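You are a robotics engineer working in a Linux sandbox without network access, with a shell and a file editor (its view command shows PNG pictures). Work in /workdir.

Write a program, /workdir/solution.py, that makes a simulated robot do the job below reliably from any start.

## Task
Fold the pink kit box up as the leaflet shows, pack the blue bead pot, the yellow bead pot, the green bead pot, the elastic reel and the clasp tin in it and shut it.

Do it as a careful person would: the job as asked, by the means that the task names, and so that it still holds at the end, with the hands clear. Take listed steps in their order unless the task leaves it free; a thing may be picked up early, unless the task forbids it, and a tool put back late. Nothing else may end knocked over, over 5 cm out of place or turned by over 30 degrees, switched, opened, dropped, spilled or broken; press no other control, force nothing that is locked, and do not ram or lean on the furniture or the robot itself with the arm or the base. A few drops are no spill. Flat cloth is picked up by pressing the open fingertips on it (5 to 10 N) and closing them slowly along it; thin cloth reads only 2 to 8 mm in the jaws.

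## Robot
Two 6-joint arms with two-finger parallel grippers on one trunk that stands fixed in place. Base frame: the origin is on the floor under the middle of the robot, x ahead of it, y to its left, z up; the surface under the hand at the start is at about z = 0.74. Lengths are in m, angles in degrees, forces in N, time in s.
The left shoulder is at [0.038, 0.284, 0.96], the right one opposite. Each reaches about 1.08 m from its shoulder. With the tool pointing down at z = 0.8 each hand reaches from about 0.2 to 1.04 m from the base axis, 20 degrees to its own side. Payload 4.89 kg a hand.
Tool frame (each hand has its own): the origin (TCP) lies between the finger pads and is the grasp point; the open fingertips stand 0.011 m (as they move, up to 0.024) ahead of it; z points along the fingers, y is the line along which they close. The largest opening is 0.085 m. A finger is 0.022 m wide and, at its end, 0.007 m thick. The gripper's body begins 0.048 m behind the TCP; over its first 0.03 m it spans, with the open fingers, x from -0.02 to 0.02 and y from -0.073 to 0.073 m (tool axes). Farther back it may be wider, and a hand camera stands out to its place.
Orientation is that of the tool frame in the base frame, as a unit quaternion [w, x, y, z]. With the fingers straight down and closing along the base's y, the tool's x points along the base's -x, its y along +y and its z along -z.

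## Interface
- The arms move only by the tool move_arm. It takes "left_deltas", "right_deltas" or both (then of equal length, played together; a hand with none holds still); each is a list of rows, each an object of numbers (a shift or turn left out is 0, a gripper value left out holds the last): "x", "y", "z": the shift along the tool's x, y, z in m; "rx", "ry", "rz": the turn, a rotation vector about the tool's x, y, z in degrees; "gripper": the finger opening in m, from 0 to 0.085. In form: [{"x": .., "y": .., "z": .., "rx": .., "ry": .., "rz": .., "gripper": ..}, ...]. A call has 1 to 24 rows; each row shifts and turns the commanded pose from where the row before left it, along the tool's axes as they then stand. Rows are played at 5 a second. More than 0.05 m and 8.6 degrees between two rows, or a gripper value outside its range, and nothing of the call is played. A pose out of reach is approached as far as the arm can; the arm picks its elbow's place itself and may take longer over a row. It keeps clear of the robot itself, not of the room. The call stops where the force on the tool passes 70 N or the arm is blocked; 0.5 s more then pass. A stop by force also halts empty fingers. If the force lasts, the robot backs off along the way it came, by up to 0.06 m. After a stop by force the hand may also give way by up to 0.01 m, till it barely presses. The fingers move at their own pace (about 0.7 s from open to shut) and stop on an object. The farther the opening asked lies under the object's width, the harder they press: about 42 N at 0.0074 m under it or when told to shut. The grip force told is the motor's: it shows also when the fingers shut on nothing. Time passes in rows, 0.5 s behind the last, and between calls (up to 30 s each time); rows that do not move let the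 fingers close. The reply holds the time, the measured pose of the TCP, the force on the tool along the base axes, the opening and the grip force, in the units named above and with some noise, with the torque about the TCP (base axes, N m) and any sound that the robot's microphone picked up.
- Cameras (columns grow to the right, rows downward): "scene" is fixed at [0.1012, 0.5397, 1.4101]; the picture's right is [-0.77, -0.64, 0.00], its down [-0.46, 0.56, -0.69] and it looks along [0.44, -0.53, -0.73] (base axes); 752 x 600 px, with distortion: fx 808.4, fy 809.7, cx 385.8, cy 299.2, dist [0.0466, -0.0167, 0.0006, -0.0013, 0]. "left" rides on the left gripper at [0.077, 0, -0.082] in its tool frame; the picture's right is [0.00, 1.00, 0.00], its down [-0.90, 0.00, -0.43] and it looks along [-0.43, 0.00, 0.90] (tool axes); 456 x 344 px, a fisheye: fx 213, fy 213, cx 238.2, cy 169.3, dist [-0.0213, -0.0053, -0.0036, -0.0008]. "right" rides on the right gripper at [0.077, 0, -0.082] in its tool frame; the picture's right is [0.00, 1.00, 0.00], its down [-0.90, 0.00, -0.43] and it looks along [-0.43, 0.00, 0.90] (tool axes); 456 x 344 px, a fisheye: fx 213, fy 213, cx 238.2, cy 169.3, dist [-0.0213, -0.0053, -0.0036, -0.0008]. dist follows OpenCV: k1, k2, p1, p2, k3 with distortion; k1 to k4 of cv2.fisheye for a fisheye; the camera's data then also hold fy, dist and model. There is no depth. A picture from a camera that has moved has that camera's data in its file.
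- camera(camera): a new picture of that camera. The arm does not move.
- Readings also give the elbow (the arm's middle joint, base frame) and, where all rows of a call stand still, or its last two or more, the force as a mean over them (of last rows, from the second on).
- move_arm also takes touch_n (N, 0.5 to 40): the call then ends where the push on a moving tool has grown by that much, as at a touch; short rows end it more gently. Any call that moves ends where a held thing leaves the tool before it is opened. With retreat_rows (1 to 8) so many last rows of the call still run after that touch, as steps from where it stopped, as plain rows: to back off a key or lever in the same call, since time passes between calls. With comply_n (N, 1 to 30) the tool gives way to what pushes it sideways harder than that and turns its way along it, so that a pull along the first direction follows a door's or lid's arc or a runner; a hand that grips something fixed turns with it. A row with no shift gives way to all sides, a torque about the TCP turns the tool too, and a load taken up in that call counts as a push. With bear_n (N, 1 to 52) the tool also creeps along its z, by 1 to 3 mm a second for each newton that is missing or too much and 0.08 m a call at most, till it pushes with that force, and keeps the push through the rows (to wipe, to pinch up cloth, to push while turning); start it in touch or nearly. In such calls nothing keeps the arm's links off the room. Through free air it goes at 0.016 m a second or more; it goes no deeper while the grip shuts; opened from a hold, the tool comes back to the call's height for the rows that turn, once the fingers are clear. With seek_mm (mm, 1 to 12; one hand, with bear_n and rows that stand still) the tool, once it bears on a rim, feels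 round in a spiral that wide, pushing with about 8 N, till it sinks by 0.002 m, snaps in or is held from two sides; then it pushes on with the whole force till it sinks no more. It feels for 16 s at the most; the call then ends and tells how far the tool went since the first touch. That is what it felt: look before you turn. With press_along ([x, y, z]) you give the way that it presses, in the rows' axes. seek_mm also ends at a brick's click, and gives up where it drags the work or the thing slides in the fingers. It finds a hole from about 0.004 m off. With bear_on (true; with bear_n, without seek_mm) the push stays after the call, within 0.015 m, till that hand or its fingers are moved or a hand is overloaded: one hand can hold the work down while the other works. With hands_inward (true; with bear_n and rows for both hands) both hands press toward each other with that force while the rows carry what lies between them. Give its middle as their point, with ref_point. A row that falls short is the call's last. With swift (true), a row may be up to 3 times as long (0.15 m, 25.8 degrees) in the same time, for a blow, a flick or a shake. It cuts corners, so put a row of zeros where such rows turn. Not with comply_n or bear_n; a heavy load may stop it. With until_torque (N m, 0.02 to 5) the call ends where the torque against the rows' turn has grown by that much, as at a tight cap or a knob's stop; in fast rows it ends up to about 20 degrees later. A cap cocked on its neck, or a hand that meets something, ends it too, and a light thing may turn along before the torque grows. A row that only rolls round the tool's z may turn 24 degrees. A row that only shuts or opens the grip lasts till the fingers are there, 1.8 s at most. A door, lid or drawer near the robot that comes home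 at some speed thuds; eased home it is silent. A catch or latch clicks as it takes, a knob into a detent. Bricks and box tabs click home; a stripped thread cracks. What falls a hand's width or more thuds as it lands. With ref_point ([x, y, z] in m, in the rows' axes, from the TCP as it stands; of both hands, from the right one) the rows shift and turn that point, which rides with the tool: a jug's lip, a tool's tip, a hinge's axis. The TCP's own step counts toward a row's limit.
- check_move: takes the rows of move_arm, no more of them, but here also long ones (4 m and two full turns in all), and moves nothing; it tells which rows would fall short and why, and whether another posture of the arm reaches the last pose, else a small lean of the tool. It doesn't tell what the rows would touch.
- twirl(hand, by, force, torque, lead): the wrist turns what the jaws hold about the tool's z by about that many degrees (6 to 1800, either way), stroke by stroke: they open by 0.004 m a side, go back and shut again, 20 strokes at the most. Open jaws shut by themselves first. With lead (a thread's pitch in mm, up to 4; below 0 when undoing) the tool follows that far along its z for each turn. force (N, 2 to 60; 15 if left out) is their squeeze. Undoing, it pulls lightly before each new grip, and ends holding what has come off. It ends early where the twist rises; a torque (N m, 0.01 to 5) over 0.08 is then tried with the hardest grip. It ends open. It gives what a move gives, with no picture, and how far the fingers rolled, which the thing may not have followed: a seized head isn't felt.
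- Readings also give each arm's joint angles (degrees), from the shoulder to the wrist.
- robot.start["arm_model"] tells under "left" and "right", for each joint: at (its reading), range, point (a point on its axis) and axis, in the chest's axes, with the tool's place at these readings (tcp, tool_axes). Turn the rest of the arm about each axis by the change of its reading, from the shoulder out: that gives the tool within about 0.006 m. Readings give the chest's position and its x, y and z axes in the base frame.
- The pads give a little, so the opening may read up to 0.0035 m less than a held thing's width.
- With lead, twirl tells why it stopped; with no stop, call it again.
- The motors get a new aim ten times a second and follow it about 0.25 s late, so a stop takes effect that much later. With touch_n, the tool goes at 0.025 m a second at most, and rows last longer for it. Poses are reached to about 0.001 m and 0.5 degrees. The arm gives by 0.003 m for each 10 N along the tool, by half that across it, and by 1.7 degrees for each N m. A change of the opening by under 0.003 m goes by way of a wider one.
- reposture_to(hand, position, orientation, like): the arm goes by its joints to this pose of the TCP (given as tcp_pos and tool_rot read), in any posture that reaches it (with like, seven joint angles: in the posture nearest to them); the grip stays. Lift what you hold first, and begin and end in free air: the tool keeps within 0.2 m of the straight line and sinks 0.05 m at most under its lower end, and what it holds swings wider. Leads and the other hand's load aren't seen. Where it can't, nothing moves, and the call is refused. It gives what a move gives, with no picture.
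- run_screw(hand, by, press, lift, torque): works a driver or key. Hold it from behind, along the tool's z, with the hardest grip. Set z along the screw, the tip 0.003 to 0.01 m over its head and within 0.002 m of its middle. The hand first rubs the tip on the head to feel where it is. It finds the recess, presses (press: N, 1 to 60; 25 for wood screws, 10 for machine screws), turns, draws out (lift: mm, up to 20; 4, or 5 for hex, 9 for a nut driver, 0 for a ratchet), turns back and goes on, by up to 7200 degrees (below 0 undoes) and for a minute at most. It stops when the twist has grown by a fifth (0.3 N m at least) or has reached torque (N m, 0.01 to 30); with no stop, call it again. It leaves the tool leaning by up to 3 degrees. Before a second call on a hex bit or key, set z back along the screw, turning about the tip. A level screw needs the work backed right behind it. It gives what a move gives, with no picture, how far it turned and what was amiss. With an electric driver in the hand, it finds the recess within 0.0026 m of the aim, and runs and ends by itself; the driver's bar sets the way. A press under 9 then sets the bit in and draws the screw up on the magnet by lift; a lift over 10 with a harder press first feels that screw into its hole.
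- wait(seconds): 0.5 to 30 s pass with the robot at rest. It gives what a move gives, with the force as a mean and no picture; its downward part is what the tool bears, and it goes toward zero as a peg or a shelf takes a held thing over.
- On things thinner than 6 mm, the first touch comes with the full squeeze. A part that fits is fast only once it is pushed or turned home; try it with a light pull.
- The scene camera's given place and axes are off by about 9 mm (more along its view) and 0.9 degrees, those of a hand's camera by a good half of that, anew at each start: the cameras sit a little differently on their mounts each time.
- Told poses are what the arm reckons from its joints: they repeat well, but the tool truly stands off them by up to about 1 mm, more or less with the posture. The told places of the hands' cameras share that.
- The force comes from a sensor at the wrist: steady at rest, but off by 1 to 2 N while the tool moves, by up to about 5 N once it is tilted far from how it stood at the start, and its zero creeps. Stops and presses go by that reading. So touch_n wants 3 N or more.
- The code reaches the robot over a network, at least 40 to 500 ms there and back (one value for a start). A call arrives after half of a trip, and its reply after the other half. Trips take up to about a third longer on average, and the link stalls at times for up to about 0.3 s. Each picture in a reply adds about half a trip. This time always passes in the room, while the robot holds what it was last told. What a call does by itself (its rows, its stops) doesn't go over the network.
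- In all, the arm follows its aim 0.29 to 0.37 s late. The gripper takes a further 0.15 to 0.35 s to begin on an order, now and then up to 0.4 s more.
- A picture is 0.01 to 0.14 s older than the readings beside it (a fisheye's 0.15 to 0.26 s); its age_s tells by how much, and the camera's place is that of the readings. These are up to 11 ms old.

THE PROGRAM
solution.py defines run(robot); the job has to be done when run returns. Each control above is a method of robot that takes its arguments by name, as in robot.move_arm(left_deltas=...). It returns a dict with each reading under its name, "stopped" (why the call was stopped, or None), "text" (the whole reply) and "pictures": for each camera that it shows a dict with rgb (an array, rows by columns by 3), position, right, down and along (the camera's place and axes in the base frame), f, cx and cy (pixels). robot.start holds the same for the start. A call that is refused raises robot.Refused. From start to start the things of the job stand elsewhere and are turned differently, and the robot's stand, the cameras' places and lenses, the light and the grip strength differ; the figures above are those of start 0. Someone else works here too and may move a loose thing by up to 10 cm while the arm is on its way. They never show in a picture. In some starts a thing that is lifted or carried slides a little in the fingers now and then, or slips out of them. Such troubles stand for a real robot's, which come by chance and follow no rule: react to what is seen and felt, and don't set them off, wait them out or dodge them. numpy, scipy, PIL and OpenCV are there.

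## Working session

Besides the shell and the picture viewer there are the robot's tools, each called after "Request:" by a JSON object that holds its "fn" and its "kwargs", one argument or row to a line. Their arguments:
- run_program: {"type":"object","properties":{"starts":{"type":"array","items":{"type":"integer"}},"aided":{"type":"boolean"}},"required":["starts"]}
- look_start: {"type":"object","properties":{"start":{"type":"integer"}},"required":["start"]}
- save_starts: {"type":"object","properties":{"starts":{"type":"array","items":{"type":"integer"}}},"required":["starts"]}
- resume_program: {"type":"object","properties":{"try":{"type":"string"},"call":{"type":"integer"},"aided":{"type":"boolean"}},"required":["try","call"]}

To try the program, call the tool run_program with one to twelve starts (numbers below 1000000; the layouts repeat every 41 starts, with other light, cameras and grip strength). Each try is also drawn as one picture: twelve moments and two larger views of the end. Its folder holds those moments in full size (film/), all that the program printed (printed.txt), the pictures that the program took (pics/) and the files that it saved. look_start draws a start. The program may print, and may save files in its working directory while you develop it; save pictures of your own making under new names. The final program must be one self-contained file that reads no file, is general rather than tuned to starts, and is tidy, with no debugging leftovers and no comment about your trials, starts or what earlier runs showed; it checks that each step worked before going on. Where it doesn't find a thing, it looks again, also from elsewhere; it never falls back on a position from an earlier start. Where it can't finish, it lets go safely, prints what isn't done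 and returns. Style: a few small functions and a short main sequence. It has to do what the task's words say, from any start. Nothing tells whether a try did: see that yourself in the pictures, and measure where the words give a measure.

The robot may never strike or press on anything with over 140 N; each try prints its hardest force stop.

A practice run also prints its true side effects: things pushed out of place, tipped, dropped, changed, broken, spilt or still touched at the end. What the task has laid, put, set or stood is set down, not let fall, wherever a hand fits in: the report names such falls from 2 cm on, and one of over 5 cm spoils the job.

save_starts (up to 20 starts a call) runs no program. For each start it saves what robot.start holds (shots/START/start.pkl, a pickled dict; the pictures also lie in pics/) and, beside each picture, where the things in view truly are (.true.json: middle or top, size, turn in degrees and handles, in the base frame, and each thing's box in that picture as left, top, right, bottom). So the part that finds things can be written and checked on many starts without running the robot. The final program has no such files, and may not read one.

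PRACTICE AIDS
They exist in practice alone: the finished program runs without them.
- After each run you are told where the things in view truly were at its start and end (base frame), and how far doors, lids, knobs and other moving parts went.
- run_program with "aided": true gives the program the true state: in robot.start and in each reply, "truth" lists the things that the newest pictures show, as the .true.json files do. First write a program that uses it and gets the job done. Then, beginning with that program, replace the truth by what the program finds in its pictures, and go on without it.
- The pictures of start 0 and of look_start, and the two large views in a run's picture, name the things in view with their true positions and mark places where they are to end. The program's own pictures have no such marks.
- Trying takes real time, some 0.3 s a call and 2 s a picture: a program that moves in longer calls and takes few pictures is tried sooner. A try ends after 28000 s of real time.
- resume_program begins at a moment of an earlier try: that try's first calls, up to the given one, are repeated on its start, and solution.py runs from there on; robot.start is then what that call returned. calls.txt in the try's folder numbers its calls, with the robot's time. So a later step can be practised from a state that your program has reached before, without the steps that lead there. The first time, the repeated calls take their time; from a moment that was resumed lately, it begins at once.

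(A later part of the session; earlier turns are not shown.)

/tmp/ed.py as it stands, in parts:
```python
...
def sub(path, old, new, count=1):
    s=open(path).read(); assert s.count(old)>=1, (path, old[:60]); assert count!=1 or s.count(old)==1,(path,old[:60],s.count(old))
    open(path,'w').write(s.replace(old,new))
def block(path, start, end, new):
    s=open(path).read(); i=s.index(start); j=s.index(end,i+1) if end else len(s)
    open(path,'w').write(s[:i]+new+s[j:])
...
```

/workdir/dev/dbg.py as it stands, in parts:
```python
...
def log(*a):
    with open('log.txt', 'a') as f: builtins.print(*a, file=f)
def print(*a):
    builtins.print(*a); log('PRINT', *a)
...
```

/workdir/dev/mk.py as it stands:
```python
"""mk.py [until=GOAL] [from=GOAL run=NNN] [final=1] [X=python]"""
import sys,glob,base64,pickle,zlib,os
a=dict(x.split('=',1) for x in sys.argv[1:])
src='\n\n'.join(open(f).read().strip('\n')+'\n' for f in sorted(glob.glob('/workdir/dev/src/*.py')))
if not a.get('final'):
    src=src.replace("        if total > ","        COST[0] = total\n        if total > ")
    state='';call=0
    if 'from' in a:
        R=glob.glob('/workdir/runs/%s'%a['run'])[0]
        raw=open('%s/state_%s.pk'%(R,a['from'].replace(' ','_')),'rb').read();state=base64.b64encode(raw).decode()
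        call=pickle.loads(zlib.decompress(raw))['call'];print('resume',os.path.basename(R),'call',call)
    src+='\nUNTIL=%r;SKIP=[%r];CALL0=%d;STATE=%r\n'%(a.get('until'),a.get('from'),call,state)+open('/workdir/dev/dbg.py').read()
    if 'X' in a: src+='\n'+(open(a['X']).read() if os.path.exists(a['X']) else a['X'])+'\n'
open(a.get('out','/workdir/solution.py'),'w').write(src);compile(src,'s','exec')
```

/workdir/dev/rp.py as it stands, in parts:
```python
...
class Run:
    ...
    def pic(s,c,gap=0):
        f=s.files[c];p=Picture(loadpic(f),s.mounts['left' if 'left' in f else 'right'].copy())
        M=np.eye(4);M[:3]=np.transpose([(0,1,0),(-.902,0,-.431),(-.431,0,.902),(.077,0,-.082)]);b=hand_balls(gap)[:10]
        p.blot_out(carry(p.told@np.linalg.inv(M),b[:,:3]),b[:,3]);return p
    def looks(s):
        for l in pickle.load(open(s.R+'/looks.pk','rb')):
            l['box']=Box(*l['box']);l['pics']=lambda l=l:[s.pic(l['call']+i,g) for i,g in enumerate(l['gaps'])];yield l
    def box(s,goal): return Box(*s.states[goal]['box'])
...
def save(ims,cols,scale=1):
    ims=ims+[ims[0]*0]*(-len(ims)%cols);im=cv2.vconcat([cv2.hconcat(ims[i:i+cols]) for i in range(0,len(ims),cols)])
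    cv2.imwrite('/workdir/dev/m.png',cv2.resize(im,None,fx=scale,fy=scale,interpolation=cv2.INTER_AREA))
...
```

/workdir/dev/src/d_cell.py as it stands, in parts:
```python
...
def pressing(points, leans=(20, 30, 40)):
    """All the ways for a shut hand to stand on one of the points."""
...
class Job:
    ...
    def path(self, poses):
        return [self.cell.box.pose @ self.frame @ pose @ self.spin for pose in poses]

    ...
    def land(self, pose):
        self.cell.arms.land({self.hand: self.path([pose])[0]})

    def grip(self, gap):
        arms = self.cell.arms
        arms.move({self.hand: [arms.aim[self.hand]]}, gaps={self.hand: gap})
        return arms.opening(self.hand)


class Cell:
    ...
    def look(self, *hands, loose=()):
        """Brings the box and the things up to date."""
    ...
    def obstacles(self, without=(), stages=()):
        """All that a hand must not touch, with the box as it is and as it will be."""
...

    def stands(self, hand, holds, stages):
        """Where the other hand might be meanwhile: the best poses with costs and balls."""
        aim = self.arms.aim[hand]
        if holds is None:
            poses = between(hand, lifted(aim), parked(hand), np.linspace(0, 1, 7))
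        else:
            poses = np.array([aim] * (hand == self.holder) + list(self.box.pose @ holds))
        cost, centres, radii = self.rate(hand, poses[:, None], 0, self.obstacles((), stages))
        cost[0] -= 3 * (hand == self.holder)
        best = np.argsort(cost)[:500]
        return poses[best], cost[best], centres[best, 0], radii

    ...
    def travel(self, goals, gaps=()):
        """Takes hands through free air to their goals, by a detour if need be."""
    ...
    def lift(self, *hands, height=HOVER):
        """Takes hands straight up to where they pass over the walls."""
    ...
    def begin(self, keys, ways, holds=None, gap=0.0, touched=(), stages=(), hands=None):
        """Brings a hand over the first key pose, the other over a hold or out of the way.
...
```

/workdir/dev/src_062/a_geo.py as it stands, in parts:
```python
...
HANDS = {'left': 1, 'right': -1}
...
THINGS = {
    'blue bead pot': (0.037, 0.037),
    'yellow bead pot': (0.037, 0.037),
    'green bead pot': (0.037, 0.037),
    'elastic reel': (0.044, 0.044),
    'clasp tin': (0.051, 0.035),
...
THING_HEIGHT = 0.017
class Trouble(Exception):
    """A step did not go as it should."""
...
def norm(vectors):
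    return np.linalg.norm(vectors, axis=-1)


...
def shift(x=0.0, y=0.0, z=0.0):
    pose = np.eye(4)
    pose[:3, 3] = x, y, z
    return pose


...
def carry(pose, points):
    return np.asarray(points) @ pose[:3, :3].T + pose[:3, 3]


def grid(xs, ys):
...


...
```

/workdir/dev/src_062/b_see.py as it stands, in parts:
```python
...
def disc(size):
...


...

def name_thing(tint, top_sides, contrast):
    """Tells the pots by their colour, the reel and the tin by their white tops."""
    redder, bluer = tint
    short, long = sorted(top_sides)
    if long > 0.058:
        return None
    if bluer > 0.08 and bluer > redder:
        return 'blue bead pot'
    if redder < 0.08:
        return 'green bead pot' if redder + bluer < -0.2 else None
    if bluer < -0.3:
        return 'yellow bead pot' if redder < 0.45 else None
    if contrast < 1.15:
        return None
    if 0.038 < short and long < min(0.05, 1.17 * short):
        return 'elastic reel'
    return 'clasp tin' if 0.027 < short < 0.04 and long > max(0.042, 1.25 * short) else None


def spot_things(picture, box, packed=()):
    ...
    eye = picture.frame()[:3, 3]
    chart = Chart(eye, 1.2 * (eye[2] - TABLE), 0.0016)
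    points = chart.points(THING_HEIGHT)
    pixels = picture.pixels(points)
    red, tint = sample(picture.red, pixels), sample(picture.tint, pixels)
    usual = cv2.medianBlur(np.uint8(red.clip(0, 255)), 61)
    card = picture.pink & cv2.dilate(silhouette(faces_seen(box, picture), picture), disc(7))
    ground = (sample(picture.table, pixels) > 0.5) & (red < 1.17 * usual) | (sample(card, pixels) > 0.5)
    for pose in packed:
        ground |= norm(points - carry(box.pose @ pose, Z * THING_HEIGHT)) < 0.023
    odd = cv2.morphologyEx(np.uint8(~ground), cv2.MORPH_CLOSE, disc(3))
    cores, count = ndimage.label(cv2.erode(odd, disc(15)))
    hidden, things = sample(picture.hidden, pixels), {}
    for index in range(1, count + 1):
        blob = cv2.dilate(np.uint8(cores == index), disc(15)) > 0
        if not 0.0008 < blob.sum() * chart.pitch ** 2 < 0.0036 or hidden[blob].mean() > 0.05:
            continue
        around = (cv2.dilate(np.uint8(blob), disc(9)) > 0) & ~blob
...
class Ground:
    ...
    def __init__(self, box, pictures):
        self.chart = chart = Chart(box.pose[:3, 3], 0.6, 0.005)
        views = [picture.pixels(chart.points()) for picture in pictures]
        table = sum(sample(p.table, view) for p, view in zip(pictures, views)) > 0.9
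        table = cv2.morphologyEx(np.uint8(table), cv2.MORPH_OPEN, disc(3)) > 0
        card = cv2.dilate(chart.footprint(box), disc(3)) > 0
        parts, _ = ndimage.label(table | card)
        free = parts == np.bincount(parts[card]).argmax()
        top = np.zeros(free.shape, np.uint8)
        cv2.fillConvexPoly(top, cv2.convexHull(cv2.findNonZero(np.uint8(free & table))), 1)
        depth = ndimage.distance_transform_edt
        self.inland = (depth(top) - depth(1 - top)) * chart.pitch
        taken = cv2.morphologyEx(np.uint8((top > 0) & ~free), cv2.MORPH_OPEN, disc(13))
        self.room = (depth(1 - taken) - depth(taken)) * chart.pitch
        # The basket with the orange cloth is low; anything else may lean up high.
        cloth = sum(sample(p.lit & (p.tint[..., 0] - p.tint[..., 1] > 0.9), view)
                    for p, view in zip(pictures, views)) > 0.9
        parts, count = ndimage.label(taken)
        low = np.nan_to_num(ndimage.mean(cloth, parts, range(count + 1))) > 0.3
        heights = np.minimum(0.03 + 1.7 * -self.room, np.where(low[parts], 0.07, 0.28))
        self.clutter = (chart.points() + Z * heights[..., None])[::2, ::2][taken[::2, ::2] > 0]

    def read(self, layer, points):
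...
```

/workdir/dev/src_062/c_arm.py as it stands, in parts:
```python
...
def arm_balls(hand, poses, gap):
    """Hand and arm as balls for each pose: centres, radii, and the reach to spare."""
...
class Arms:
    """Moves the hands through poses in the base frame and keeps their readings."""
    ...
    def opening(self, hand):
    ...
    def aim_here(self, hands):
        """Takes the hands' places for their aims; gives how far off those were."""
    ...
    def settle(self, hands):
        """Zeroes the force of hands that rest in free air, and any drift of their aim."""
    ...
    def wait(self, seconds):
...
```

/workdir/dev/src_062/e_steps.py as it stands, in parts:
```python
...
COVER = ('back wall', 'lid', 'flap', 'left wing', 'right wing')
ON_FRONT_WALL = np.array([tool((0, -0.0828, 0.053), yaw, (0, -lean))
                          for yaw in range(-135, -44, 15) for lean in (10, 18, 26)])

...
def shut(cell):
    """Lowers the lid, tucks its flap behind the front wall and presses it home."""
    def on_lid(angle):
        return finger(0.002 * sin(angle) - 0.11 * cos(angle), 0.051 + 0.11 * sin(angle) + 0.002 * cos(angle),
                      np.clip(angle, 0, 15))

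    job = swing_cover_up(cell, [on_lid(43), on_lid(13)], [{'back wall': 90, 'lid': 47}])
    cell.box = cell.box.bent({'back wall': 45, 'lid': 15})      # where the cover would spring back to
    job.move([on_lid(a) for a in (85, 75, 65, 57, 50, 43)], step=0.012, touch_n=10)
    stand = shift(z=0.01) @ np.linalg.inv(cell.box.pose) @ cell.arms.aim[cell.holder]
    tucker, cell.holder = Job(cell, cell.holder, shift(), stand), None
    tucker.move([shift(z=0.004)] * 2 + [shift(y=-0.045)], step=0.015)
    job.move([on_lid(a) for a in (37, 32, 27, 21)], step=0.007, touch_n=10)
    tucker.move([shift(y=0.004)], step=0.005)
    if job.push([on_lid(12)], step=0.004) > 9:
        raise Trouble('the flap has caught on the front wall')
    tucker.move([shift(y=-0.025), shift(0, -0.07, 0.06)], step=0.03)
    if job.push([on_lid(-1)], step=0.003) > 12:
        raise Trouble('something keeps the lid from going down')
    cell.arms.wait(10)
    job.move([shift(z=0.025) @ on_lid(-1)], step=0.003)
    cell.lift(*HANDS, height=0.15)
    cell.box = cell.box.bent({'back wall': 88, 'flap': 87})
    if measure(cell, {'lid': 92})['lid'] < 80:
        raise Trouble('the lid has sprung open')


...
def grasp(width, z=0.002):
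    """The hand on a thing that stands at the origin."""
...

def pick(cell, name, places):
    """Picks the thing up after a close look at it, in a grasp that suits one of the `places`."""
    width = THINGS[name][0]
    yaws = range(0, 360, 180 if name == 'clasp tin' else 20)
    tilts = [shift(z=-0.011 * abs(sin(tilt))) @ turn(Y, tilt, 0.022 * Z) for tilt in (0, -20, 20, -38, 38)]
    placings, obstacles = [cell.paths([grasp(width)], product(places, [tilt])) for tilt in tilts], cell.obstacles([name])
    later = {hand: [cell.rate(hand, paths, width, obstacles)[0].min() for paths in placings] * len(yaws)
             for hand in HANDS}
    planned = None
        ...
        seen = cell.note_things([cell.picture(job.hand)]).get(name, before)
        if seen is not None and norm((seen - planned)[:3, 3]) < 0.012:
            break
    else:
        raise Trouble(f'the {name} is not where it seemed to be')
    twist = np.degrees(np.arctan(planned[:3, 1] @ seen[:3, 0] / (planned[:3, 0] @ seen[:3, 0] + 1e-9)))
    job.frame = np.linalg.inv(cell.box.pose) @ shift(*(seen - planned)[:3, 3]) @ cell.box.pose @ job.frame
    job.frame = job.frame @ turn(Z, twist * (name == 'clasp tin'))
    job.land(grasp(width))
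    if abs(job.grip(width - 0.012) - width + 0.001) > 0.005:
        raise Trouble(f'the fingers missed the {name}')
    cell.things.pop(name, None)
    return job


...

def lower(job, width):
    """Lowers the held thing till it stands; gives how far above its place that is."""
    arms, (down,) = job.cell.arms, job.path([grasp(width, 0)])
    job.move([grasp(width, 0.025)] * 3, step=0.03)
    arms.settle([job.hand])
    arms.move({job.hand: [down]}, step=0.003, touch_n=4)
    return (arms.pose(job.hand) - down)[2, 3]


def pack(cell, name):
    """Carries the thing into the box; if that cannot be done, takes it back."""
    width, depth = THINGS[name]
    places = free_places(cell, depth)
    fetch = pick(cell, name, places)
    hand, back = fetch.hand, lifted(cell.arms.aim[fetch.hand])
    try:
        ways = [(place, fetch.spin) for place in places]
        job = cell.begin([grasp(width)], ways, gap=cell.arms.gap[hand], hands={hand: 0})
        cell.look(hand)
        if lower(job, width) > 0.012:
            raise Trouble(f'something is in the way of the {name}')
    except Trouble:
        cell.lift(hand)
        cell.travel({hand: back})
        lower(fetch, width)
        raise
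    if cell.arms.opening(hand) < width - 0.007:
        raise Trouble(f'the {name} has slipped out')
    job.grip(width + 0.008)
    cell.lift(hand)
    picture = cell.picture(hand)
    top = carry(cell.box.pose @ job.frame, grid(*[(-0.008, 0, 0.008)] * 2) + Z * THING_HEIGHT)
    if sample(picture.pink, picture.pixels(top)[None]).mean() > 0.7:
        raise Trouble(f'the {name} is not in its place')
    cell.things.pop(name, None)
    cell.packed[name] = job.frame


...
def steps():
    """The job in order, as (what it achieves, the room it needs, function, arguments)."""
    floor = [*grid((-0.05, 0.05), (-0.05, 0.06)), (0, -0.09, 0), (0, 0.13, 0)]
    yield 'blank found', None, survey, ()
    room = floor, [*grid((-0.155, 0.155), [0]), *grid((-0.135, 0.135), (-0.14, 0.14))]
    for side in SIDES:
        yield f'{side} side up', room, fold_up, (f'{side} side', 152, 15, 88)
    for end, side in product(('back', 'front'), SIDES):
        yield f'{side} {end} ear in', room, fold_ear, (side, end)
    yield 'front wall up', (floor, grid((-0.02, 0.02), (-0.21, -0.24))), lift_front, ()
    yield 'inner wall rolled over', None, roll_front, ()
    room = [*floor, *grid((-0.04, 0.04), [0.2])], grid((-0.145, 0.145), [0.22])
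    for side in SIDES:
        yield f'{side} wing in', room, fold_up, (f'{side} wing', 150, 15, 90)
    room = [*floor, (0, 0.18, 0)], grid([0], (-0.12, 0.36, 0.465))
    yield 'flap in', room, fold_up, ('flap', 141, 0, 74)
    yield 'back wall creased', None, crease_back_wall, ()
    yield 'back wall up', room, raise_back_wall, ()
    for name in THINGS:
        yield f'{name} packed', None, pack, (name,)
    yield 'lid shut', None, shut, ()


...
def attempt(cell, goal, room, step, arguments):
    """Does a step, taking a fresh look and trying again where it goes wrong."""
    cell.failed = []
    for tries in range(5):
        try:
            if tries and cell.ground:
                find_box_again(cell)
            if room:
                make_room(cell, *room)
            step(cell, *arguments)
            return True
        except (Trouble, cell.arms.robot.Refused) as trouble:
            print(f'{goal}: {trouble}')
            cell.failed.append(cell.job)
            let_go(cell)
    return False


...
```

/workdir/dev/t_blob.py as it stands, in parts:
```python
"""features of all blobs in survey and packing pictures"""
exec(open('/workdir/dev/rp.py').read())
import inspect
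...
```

```bash
cd /workdir; for s in 44 56; do sed -n '/== clasp tin/,$p' runs/063_start$s/log.txt | cut -c1-190; done
```

```text
== clasp tin packed  call 249 t 570 real 793
  249 choose left spin 0 at [-26.2  17.6] | other tip [-19.9  38.9  21.6] lean [-1. 11.] yaw 69 | cost 8.1 (0.0s)
  251 note err[-0.4 -1.3 -0.4] cla:2
  254 choose left spin 0 at [0.  4.7] | other tip [-19.9  38.9  21.6] lean [-1. 11.] yaw 69 | cost 6.3 (0.0s)
  [256] ['begin', 'travel'] heard: thud | stopped in row 10 (left hand): the held thing left the tool; the commanded pose is now the measured one
  [259] ['pack', 'lower'] stopped in row 9 (left hand): the force on the tool changed by as much as was asked; the commanded pose now lies on the row's line, as far along as the tool got
PRINT clasp tin packed: stopped in row 10 (left hand): the held thing left the tool; the commanded pose is now the measured one
  262 look err[ 2.2 -3.8  0.8] moved[ 2.6 -2.5  1.1]
  262 choose left spin 0 at [-10.9  10.6] | other tip [-19.4  39.6  22. ] lean [-1. 11.] yaw 68 | cost 45.8 (0.0s)
  265 note err[ 2.2 -3.8  0.8] cla:3
  268 choose left spin 0 at [0.  4.7] | other tip [-19.4  39.6  22. ] lean [-1. 11.] yaw 68 | cost 6.0 (0.0s)
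  271 look err[-1.5 -2.5  0.1] moved[-36.6 -18.1 -14.7] bw=37/15 lid=0/0 lbe=88/79
  [273] ['pack', 'lower'] stopped in row 3 (left hand): the force on the tool changed by as much as was asked; the commanded pose now lies on the row's line, as far along as the tool got
  [277] ['pack', 'lower'] stopped in row 8 (left hand): the force on the tool changed by as much as was asked; the commanded pose now lies on the row's line, as far along as the tool got
PRINT clasp tin packed: something is in the way of the clasp tin
  281 look err[ 3.8 -1.6  0.8] moved[6.2 0.6 0.7]
  281 choose left spin 0 at [-11.4  10.1] | other tip [-25.9  36.3  22. ] lean [-4. 11.] yaw 82 | cost 44.7 (0.0s)
  283 note err[ 3.8 -1.6  0.8] cla:3
  [285] ['land', 'land'] stopped in row 5 (left hand): the force on the tool changed by as much as was asked; the commanded pose now lies on the row's line, as far along as the tool got
PRINT clasp tin packed: stopped in row 5 (left hand): the force on the tool changed by as much as was asked; the commanded pose now lies on the row's line, as far along as the tool got
  289 look err[ 2.7 -0.6  0.6] moved[ 0.9 -2.6  2.8] lbe=88/88
  289 choose left spin 0 at [-11.1  10.9] | other tip [-24.2  37.8  22. ] lean [-3. 11.] yaw 79 | cost 49.6 (0.0s)
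  291 note err[ 2.7 -0.6  0.6] cla:3
  294 choose left spin 0 at [0.  4.7] | other tip [-24.2  37.8  22. ] lean [-3. 11.] yaw 79 | cost 14.0 (0.0s)
  297 look err[-1.  -1.2  0.5] moved[-33.6 -13.8 -13. ] bw=37/9 lbe=88/73
  299 settle 3.2 -> [ 0.4  0.4 -2.9]
  [300] ['pack', 'lower'] stopped in row 8 (left hand): the force on the tool changed by as much as was asked; the commanded pose now lies on the row's line, as far along as the tool got
== lid shut  call 303 t 660 real 903
  303 choose right spin 0 at [-3.   8.2] | other tip [ 0.  -8.3  5.3] lean [  0. -18.] yaw -90 | cost 22.3 (0.0s)
  306 look err[-0.  -0.6 -0.4]
  [317] ['shut'] left hand out of reach, approached as far as the arm can: row 3 (row 3: joint 3 at its end (1 is at the shoulder); short by 0.005 m and 0.0 degrees)
PRINT lid shut: the arm does not reach that far
  [318] ['let_go', 'lift'] left hand out of reach, approached as far as the arm can: row 1 (row 1: joint 3 at its end (1 is at the shoulder); short by 0.009 m and 0.0 degrees)
  320 look err[ 0.3 -0.6 -0.4] bw=14/? lid=15/?
  320 choose right spin 0 at [-3.   8.2] | other tip [ 0.  -8.3  5.3] lean [  0. -18.] yaw -90 | cost 30.6 (0.0s)
  323 lookFAIL err[ 0.3 -0.6 -0.4] flap=69/74
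PRINT lid shut: the box does not look as it should
  326 look err[ 0.4  0.3 -0.2] bw=10/? lid=-0/?
  326 choose right spin 0 at [0.  8.2] | other tip [ 0.  -8.3  5.3] lean [  0. -18.] yaw -90 | cost 33.6 (0.0s)
  329 look err[-0.3 -0.8 -0.4]
  [340] ['shut'] left hand out of reach, approached as far as the arm can: row 3 (row 3: joint 3 at its end (1 is at the shoulder); short by 0.009 m and 0.0 degrees)
PRINT lid shut: the arm does not reach that far
  [341] ['let_go', 'lift'] left hand out of reach, approached as far as the arm can: row 1 (row 1: joint 3 at its end (1 is at the shoulder); short by 0.009 m and 0.0 degrees)
  343 look err[ 1.4 -0.1 -0.4] bw=19/? lid=15/?
  343 choose right spin 0 at [-3.   8.2] | other tip [-0.  -8.3  5.3] lean [  0. -18.] yaw -90 | cost 38.6 (0.0s)
  347 look err[ 0.5 -1.3 -0.2] lid=15/27
  [358] ['shut'] left hand out of reach, approached as far as the arm can: row 3 (row 3: joint 3 at its end (1 is at the shoulder); short by 0.007 m and 0.0 degrees)
PRINT lid shut: the arm does not reach that far
  [359] ['let_go', 'lift'] left hand out of reach, approached as far as the arm can: row 1 (row 1: joint 3 at its end (1 is at the shoulder); short by 0.009 m and 0.0 degrees)
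  361 look err[ 1.  -0.6 -0.4] lbe=88/75
  361 choose right spin 0 at [0.  8.2] | other tip [-0.  -8.3  5.3] lean [  0. -18.] yaw -90 | cost 42.1 (0.1s)
  364 look err[ 0.4 -1.3 -0.3]
  [375] ['shut'] left hand out of reach, approached as far as the arm can: row 3 (row 3: joint 3 at its end (1 is at the shoulder); short by 0.006 m and 0.0 degrees)
PRINT lid shut: the arm does not reach that far
  [376] ['let_go', 'lift'] left hand out of reach, approached as far as the arm can: row 1 (row 1: joint 3 at its end (1 is at the shoulder); short by 0.009 m and 0.0 degrees)
== hands clear  call 376 t 818 real 1086
FINAL fw90 wt84 iw96 bw9 lid30 flap74 rs90 rw90 rfe90 rbe88 ls89 lw91 lfe90 lbe76
FINAL 363 b-17,12,11 b-56,6,11 b23,12,11 c-1,48,11 e-50,-35,11
PRINT Not done: lid shut
end real 1093 21:04:38
== clasp tin packed  call 264 t 628 real 920
  264 choose right spin 0 at [-10.   29.5] | other tip [ -5.4 -26.5  24.5] lean [0. 0.] yaw -64 | cost 15.2 (0.0s)
  267 note err[-1.3  3.1  0.1] cla:1
  270 choose right spin 0 at [0.  4.7] | other tip [ -5.4 -26.5  24.5] lean [0. 0.] yaw -64 | cost 8.6 (0.0s)
  [272] ['begin', 'travel'] stopped in row 1 (right hand): the held thing left the tool; the commanded pose is now the measured one
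  [275] ['pack', 'lower'] stopped in row 6 (right hand): the force on the tool changed by as much as was asked; the commanded pose now lies on the row's line, as far along as the tool got
PRINT clasp tin packed: stopped in row 1 (right hand): the held thing left the tool; the commanded pose is now the measured one
  278 look err[-2.4  1.3 -0.2] moved[-1.1 -1.8 -0.3]
  281 note err[-2.4  1.3 -0.2]
  284 note err[-2.4  1.3 -0.2]
  287 note err[-2.4  1.3 -0.2]
  290 note err[-2.4  1.3 -0.2]
  293 note err[-2.4  1.3 -0.2]
  296 note err[-2.4  1.3 -0.2]
  299 note err[-2.4  1.3 -0.2] cla:2
  299 choose right spin 0 at [-9.1 30.4] | other tip [-17.7 -11.5  26. ] lean [-0.  0.] yaw 45 | cost 10.0 (0.0s)
  301 note err[-2.4  1.3 -0.2]
  304 note err[-2.4  1.3 -0.2]
  307 note err[-2.4  1.3 -0.2]
  310 note err[-2.4  1.3 -0.2]
  313 note err[-2.4  1.3 -0.2]
  316 note err[-2.4  1.3 -0.2]
  319 note err[-2.4  1.3 -0.2]
  322 note err[-2.4  1.3 -0.2]
  325 note err[-2.4  1.3 -0.2]
  328 note err[-2.4  1.3 -0.2]
PRINT clasp tin packed: the clasp tin is not to be seen
  330 look err[-3.1  1.4 -0.8]
  333 note err[-3.1  1.4 -0.8] cla:9
  333 choose left spin 0 at [-9.4 29.5] | other tip [ 9.  41.8 29.3] lean [0. 0.] yaw -12 | cost 12.4 (0.0s)
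  336 note err[-3.1  1.4 -0.8]
  340 note err[-3.1  1.4 -0.8]
  343 note err[-3.1  1.4 -0.8]
  346 note err[-3.1  1.4 -0.8]
  349 note err[-3.1  1.4 -0.8]
  352 note err[-3.1  1.4 -0.8]
  355 note err[-3.1  1.4 -0.8]
  358 note err[-3.1  1.4 -0.8] cla:2
  358 choose right spin 0 at [-9.4 30.3] | other tip [-17.5 -11.7  26. ] lean [-0.  0.] yaw 46 | cost 9.6 (0.0s)
  360 note err[-3.1  1.4 -0.8] cla:1
  363 choose right spin 0 at [0.  4.7] | other tip [-17.5 -11.7  26. ] lean [-0.  0.] yaw 46 | cost 6.6 (0.0s)
  366 look err[-3.1  1.4 -0.8]
  [368] ['pack', 'lower'] stopped in row 9 (right hand): the force on the tool changed by as much as was asked; the commanded pose now lies on the row's line, as far along as the tool got
== lid shut  call 371 t 794 real 1101
  371 choose right spin 0 at [-3.   8.2] | other tip [ 0.  -8.3  5.3] lean [  0. -26.] yaw -90 | cost 19.8 (0.0s)
  375 look err[-1.6  1.9 -0.2]
  392 look err[-1.3  1.6 -0.4] bw=88/? lid=99/92 flap=87/87
== hands clear  call 392 t 851 real 1178
FINAL fw90 wt82 iw97 bw38 lid92 flap87 rs90 rw90 rfe90 rbe88 ls90 lw90 lfe90 lbe89
FINAL 391 b-45,7,11 b0,5,11 b42,6,11 c-2,47,11 e-1,-40,11
PRINT The box is packed and shut.
end real 1183 21:04:05
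```

```bash
cd /workdir; awk '$1>=250 && $1<=260' runs/063_start44/moves.txt | cut -c1-120; awk '$1>=267 && $1<=276' runs/063_start56/moves.txt | cut -c1-120; cat > /tmp/t1.py <<'E'
exec(open('/workdir/dev/rp.py').read())
r=Run('063_start56');ims=[]
for c,g in ((267,.073),(301,.073),(281,0),(336,.073)):
    p=r.pic(c,g);im=p.data['rgb'][...,::-1].copy();cv2.putText(im,str(c),(2,16),0,.6,(0,255,255),2);ims+=[im]
save(ims,2,1)
E
python3 /tmp/t1.py; cat dev/t_blob.py
```

```text
250 573.5 pick>begin>travel l11 F[ 0.4 -0.3 -0.7] g0.0729 r11 F[-0.4 -0.1  1.1] g0.0000
252 575.4 pick>land>land l5 F[ 0.5 -0.7 -0.6] g0.0729 r0 F[-0.4  0.   0.7] g0.0000
253 577.1 pick>land>land l5 F[ 0.3 -0.2 -0.4] g0.0729 r0 F[-0.5 -0.1  0.5] g0.0000
254 578.6 pack>pick>grip l1 F[ 0.4 -0.2  0.4] g0.0511 r0 F[-0.5  0.   0.6] g0.0000
255 580.3 pack>begin>lift l4 F[ 0.3 -0.5 -1.6] g0.0511 r0 F[-0.1 -0.4  0.6] g0.0000
256 583.0 pack>begin>travel l10 F[-0.3 -0.8 -0.6] g0.0386 r0 F[-0.4 -0.3  0.9] g0.0000
257 585.7 pack>travel l10 F[ 0.2 -0.1 -0.7] g0.0386 r0 F[-0.6 -0.2  0.6] g0.0000
258 587.5 pack>lower l5 F[0.3 0.2 0. ] g0.0386 r0 F[-0.8 -0.6  1.2] g0.0000
259 590.0 pack>lower l9 F[0.2 0.2 0.8] g0.0386 r0 F[-0.6 -0.9  1.1] g0.0000
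260 592.3 let_go>lift l8 F[ 0.6  0.  -0.8] g0.0386 r8 F[ 0.  -0.3  0.8] g0.0000
268 638.5 pick>land>land l0 F[-0.4 -0.2 -0.6] g0.0000 r5 F[ 0.  -0.2 -0.7] g0.0735
269 640.3 pick>land>land l0 F[-0.6 -0.7 -0.3] g0.0000 r5 F[-0.3  0.3  0.2] g0.0735
270 642.0 pack>pick>grip l0 F[-0.5 -0.8 -0.2] g0.0000 r1 F[ 0.5 -0.6  0.5] g0.0512
271 643.6 pack>begin>lift l0 F[0.1 0.1 0.1] g0.0000 r4 F[-0.3  0.1 -0.6] g0.0387
272 644.6 pack>begin>travel l0 F[ 0.8 -1.   0.3] g0.0000 r20 F[ 0.5 -0.3  0. ] g0.0387
273 646.0 pack>travel l0 F[-0.6 -0.4  0.2] g0.0000 r3 F[-0.2  0.2  0.3] g0.0387
274 647.8 pack>lower l0 F[-0.5 -0.1  0.1] g0.0000 r5 F[ 0.4  0.  -0.1] g0.0387
275 649.8 pack>lower l0 F[-0.5  0.3 -0.1] g0.0000 r9 F[-0.4 -0.2  0.8] g0.0387
276 652.0 let_go>lift l0 F[-0.2 -0.4  0.3] g0.0000 r7 F[ 0.3 -0.1 -1.4] g0.0387
"""features of all blobs in survey and packing pictures"""
exec(open('/workdir/dev/rp.py').read())
import inspect
src=open('/workdir/dev/src/b_see.py').read();f=src[src.index('def spot_things'):src.index('        bright = np')]
exec(f.replace('def spot_things','def blobs')+"        if ground[around].mean() >= .6: yield chart, eye, blob, around, red, tint\n")
out=[]
for R in sorted(sum((glob.glob('/workdir/runs/%s*'%a) for a in sys.argv[2:]),[])):
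    r=Run(R.split('/')[-1]);L=list(r.looks())
    if 'blue bead pot packed' not in r.states: continue
    gaps={int(l.split()[0]):[float(g) for g in re.findall(r' g(-?[\d.]+)',l)] for l in open(R+'/moves.txt')}
    for c in sorted(r.files):
        if r.states['right side up']['call']<c<r.states['blue bead pot packed']['call'] or c>r.states.get('lid shut',{'call':300})['call']: continue
        near=sorted(L,key=lambda l:abs(l['call']-c));l=near[0]
        true=[t for k in near[:6] for t in k['items']]
        g=gaps.get(max([k for k in gaps if k<c],default=0),[.085]*2)['right' in r.files[c]]
        p=r.pic(c,g)
        for chart,eye,blob,around,red,tint in blobs(p,l['box'],l['packed'].values()):
            place=chart.places(rectangle(blob)[0]);t=min(true,key=lambda t:norm(t['centre'][:2]-place[:2]))
            if norm(t['centre'][:2]-place[:2])>.022: t=None
            ys,xs=np.nonzero(around);sl=np.s_[max(ys.min()-12,0):ys.max()+13,max(xs.min()-12,0):xs.max()+13]
            out.append(dict(run=R[-11:],call=c,true=t,eye=eye,corner=chart.corner+np.array([sl[1].start,sl[0].start])*chart.pitch,blob=blob[sl],around=around[sl],red=red[sl].copy(),tint=tint[blob].mean(0)))
pickle.dump(out,open(sys.argv[1],'wb'));print(len(out))
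```

View /workdir/dev/m.png

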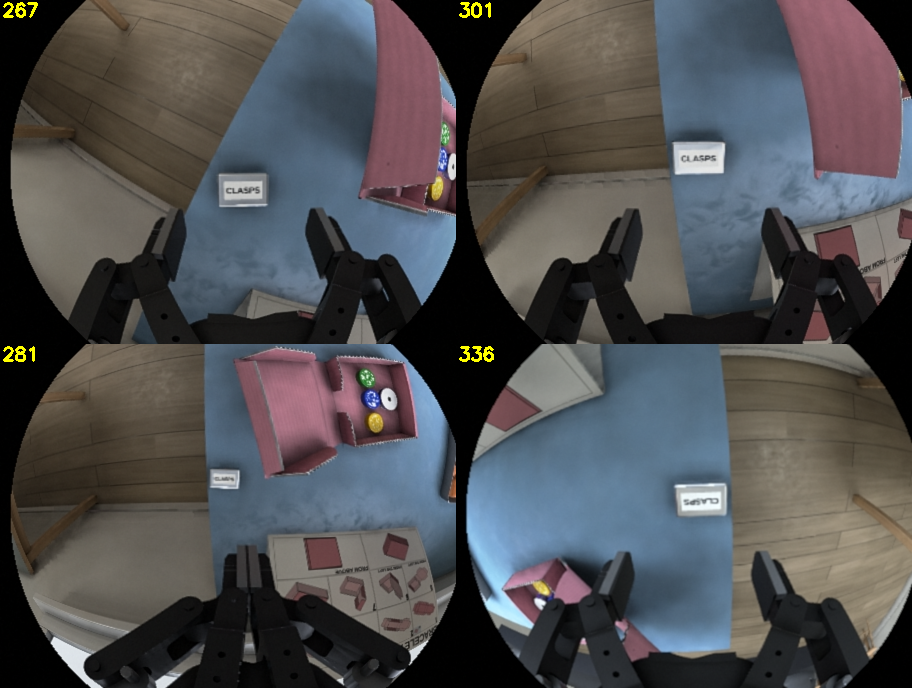

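```bash
cd /workdir; for r in runs/06[123]_*; do awk -v r=$r '/== blue/{p=1} /== lid shut/{p=0} p&&/choose/{print $(NF-1), r, $0}' $r/log.txt; done | sort -rn | cut -c1-75 | head -24; echo; for r in runs/06[123]_*; do awk -v r=$r '/^==/{g=$2" "$3" "$4} /choose/{print $(NF-1), r, g}' $r/log.txt; done | sort -rn | head -24; grep -B3 -A8 'rests at' runs/063_start55/log.txt | cut -c1-150
```

```text
49.6 runs/063_start44   289 choose left spin 0 at [-11.1  10.9] | other tip
45.8 runs/063_start44   262 choose left spin 0 at [-10.9  10.6] | other tip
44.7 runs/063_start44   281 choose left spin 0 at [-11.4  10.1] | other tip
22.7 runs/062_start19   244 choose right spin 0 at [-15.9  16.3] | other ti
19.4 runs/063_start57   221 choose left spin 0 at [-32.8 -22. ] | other tip
18.5 runs/063_start57   227 choose left spin 0 at [-4.3  0.4] | other tip [
15.2 runs/063_start56   264 choose right spin 0 at [-10.   29.5] | other ti
14.0 runs/063_start44   294 choose left spin 0 at [0.  4.7] | other tip [-2
13.3 runs/062_start35   247 choose right spin 0 at [-19.1  14.1] | other ti
12.4 runs/063_start56   333 choose left spin 0 at [-9.4 29.5] | other tip [
12.4 runs/061_start13   245 choose left spin 0 at [4.3 0.4] | other tip [ 0
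12.2 runs/061_start23   321 choose right spin 0 at [-16.1  27.9] | other ti
11.9 runs/061_start13   239 choose left spin 0 at [-11.2  17.4] | other tip
11.5 runs/062_start26   259 choose right spin 0 at [-32.1  25.8] | other ti
11.1 runs/061_start11   263 choose left spin 0 at [-13.8  -5.4] | other tip
10.9 runs/062_start26   237 choose left spin 0 at [4.3 0.4] | other tip [-7
10.4 runs/061_start11   268 choose left spin 0 at [4.3 0.4] | other tip [ 3
10.3 runs/062_start30   256 choose right spin 0 at [-17.6  20.8] | other ti
10.1 runs/062_start26   232 choose left spin 0 at [-31.6  15.2] | other tip
10.0 runs/063_start56   299 choose right spin 0 at [-9.1 30.4] | other tip 
10.0 runs/061_start17   247 choose left spin 0 at [-16.7  16.8] | other tip
9.8 runs/063_start48   266 choose right spin 0 at [-16.  21.] | other tip [
9.8 runs/062_start26   224 choose left spin 0 at [-4.3  0.4] | other tip [-
9.7 runs/062_start36   274 choose left spin 0 at [-13.8  13.1] | other tip 

72.0 runs/061_start11 front wall up
57.1 runs/061_start36 inner wall rolled
54.1 runs/061_start36 inner wall rolled
52.7 runs/061_start36 inner wall rolled
49.6 runs/063_start44 clasp tin packed
48.5 runs/061_start36 inner wall rolled
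45.8 runs/063_start44 clasp tin packed
44.7 runs/063_start44 clasp tin packed
44.6 runs/061_start36 inner wall rolled
42.1 runs/063_start44 lid shut call
38.6 runs/063_start44 lid shut call
38.2 runs/061_start19 inner wall rolled
36.9 runs/061_start19 inner wall rolled
33.6 runs/063_start44 lid shut call
32.1 runs/061_start13 flap in call
30.6 runs/063_start44 lid shut call
30.2 runs/061_start19 inner wall rolled
30.0 runs/061_start19 inner wall rolled
27.9 runs/061_start19 inner wall rolled
27.8 runs/062_start38 right side up
22.7 runs/062_start19 clasp tin packed
22.3 runs/063_start44 lid shut call
21.2 runs/061_start12 lid shut call
21.2 runs/061_start1 lid shut call
  158 choose right spin 0 at [-7.2 24.2] | other tip [ 2.7 19.7  0.6] lean [ 10. -17.] yaw 2 | cost 2.6 (0.4s)
  161 look err[1.3 0.2 0.9] moved[3.  1.1 1. ] rw=90/88
  173 look err[1.2 0.8 0.3] lw=120/89
PRINT left wing in: the left wing rests at 120 degrees
  176 look err[-1.3  0.  -0.3] moved[-2.5 -0.8 -0.7] lw=84/89
  176 choose right spin 0 at [-7.2 22.2] | other tip [ 2.7 19.7  0.6] lean [ 10. -17.] yaw 2 | cost 3.5 (0.6s)
  179 look err[1.4 0.4 0.5] moved[2.7 0.4 0.9]
  189 look err[ 1.4 -0.   0.4] lw=91/91
== flap in  call 189 t 512 real 701
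  189 choose left spin 0 at [0. 0.] | other tip [-11.7  22.2  10. ] lean [ 0. -3.] yaw -180 | cost 0.6 (0.0s)
  191 look err[ 1.4 -0.   0.4]
  199 look err[-0.3  0.3  0.2] moved[-31.3  -9.3   9.8]
```

```bash
cd /workdir; python3 - <<'E'
exec(open('/tmp/ed.py').read())
# vision: beyond the table's edge counts as ground
sub(B,'''def name_thing(''','''def hull(mask):
    points = cv2.findNonZero(np.uint8(mask))
    filled = np.zeros(mask.shape, np.uint8)
    return filled if points is None else cv2.fillConvexPoly(filled, cv2.convexHull(points), 1)


def largest_part(mask):
    parts, _ = ndimage.label(cv2.morphologyEx(np.uint8(mask), cv2.MORPH_OPEN, disc(5)))
    return parts == np.bincount(parts.ravel(), minlength=2)[1:].argmax() + 1


def name_thing(''')
sub(B,'''    for pose in packed:
        ground |=''','''    ground |= hull(largest_part(ground)) == 0       # what lies beyond the table's edge
    for pose in packed:
        ground |=''')
sub(B,'''        top = np.zeros(free.shape, np.uint8)
        cv2.fillConvexPoly(top, cv2.convexHull(cv2.findNonZero(np.uint8(free & table))), 1)
''','''        top = hull(free & table)
''')
# planner: clearance of one pose
sub(D,'''    def stands(self''','''    def fits(self, job, pose, touched):
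        """Whether there is room for the hand, as open as it is, at this pose."""
        centres, radii, _ = arm_balls(job.hand, np.array(job.path([pose])), self.arms.gap[job.hand])
        return (self.obstacles(touched).query(centres)[0] - radii).min() > -0.002

    def stands(self''')
sub(E,"yaw, (0, -lean))\n","yaw, (3, -lean))\n")
sub(E,"    tucker.move([shift(y=-0.025), shift(0, -0.07, 0.06)], step=0.03)\n","    cell.arms.move({tucker.hand: tucker.path([shift(y=-0.025), shift(0, -0.07, 0.06)])}, step=0.03)\n")
block(E,"def lower(","def pack(","")
sub(E,'''def pick(''','''def lower(job, pose):
    """Lowers the hand till it bears on something; gives how far above the pose that is."""
    arms, (down,) = job.cell.arms, job.path([pose])
    job.move([shift(z=0.025) @ pose] * 3, step=0.03)
    arms.settle([job.hand])
    arms.move({job.hand: [down]}, step=0.003, touch_n=4)
    return (arms.pose(job.hand) - down)[2, 3]


def draw_out(cell, name, frame):
    """Draws a thing that the jaws cannot get round into the open, under a fingertip."""
    moves, shares = grid(*[np.arange(-5, 6) / 100] * 2), np.array([[0.25], [0.5], [0.75], [1]])
    places = carry(cell.box.pose @ frame, shares[..., None] * moves)[..., :2]
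    room = np.minimum(cKDTree(cell.obstacles([name]).data[:, :2]).query(places)[0],
                      cell.ground.read(cell.ground.inland, places))
    move = shift(*moves[(room + 0.05 * (1 - shares)).min(axis=0).argmax()])
    tops = pressing([Z * (THING_HEIGHT - 0.003)], (10, 20, 30))
    job = cell.begin([shift(), move], [(frame, top) for top in tops], touched=[name])
    press = shift(z=lower(job, shift()) - 0.0015)
    job.move([press] * 2 + [move @ press] * 3, step=0.005)
    cell.things[name] = cell.box.pose @ frame @ move


def pick(''')
sub(E,'''    job.land(grasp(width))
''','''    if len(cell.failed) < 4 and not cell.fits(job, grasp(width), [name]):
        draw_out(cell, name, job.frame)
        raise Trouble(f'the {name} first had to be drawn into the open')
    job.land(grasp(width))
''')
block(E,"    try:\n        ways = [(place","    job.grip(width + 0.008)",'''    try:
        ways = [(place, fetch.spin) for place in places]
        job = cell.begin([grasp(width)], ways, gap=cell.arms.gap[hand], hands={hand: 0})
        cell.look(hand)
        if lower(job, grasp(width, 0)) > 0.012 or slipped():
            raise Trouble(f'the {name} does not come down where it should')
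    except Trouble:
        if slipped():
            raise Trouble(f'the {name} has slipped out') from None
        cell.lift(hand)
        cell.travel({hand: back})
        lower(fetch, grasp(width, 0))
        raise
''')
sub(E,'''    width, depth = THINGS[name]
    places = free''','''    def slipped():
        return cell.arms.opening(hand) < width - 0.007

    width, depth = THINGS[name]
    places = free''')
sub(E,"yield 'lid shut', None, shut, ()","yield 'lid shut', (floor, grid([0], (-0.12, 0.33))), shut, ()")
sub(E,"for tries in range(5):","for tries in range(6):")
E
cat > dev/x_drop.py <<'E'
import random
DROP={'armed':None,'done':set(),'fired':False}
def dev_pick(cell,name,places,_p=pick):
    job=_p(cell,name,places)
    if name not in DROP['done']:
        DROP['done'].add(name); DROP['armed']=job.hand
    return job
pick=dev_pick
def dev_rows(self,paths,step,_r=Arms.rows):
    rows=_r(self,paths,step);h=DROP['armed']
    if h and any(f.name=='travel' for f in traceback.extract_stack()):
        n=len(rows[h]);k=max(0,min(n-1,n-1-int(random.random()*min(n,9))))
        rows={a:r[:k+4] for a,r in rows.items()};rows[h][k]['gripper']=float(self.opening(h)+.008);DROP['fired']=True;log('DROP row',k,'of',n)
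    return rows
Arms.rows=dev_rows
def dev_follow(self,paths,_f=Arms.follow,**k):
    _f(self,paths,**k)
    if DROP['fired']:
        h=DROP['armed'];DROP.update(armed=None,fired=False);self.wait(.6);self.aim_here(HANDS)
        self.move({h:[self.aim[h]]},gaps={h:self.gap[h]});raise Trouble('test drop')
Arms.follow=dev_follow
def drop_attempt(cell,goal,*a,_a=attempt):
    ok=_a(cell,goal,*a)
    if not ok and goal.endswith('packed'): log('FAIL',goal);return True
    return ok
attempt=drop_attempt
E
cat > dev/t_spot.py <<'E'
"""compare spot_things of dev/src with an older source dir on survey and packing pictures: t_spot.py OLD runs.."""
exec(open('/workdir/dev/rp.py').read())
from multiprocessing import Pool
old={};exec(''.join(open(f).read() for f in sorted(glob.glob('/workdir/dev/%s/[ab]*.py'%sys.argv[1]))),old)
def one(R):
    cv2.setNumThreads(1);out=[]
    r=Run(R.split('/')[-1]);L=list(r.looks())
    if 'blue bead pot packed' not in r.states: return out
    gaps={int(l.split()[0]):[float(g) for g in re.findall(r' g(-?[\d.]+)',l)] for l in open(R+'/moves.txt')}
    for c in sorted(r.files):
        if r.states['right side up']['call']<c<r.states['blue bead pot packed']['call'] or c>r.states.get('lid shut',{'call':300})['call']: continue
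        near=sorted(L,key=lambda l:abs(l['call']-c));l=near[0]
        true=[t for k in near[:8] for t in k['items']]
        g=gaps.get(max([k for k in gaps if k<c],default=0),[.085]*2)['right' in r.files[c]]
        p=r.pic(c,g);res=[]
        for f in (old['spot_things'],spot_things):
            res.append({n:(round(1e3*min([norm(t['centre'][:2]-P[:2,3]) for t in true if t['name'] in n]+[1])),round(q,2)) for n,(P,q) in f(p,l['box'],l['packed'].values() if f is not spot_things or 'packed.items' not in open('/workdir/dev/src/b_see.py').read() else l['packed']).items() if n not in l['packed']})
        out.append((R[-11:],c,*res))
    return out
if __name__=='__main__':
    out=sum(Pool(8).map(one,sorted(sum((glob.glob('/workdir/runs/%s*'%a) for a in sys.argv[2:]),[]))),[])
    pickle.dump(out,open('/tmp/spot.pk','wb'))
    for i,tag in ((2,'old'),(3,'new')):
        e=np.array([v[0] for o in out for v in o[i].values()]);print(tag,len(out),'pics; good',(e<=8).sum(),'rough',((e>8)&(e<=25)).sum(),'false',(e>25).sum())
    for o in out:
        bad={n:v for n,v in o[3].items() if v[0]>25 and o[2].get(n,[0])[0]<=25};lost={n:v for n,v in o[2].items() if v[0]<=8 and o[3].get(n,[99])[0]>10 and v[1]<.45}
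        if bad or lost: print(o[:2],'NEWFALSE'*bool(bad),bad or '','LOST'*bool(lost),lost or '')
E
nproc; time python3 dev/t_spot.py src_062 063 | sed 's/np.float64//g' | head -50
```

```text
2
old 398 pics; good 569 rough 5 false 3
new 398 pics; good 598 rough 6 false 1
real	0m52.857s
user	1m22.506s
sys	0m5.921s
```

```bash
cd /workdir; python3 dev/mock.py 3 | tail -2; python3 dev/mk.py X=dev/x_drop.py
```

```text
3  yaw 126 x 0.57 t 549 cpu 22  fi(1,-6,-5)
```

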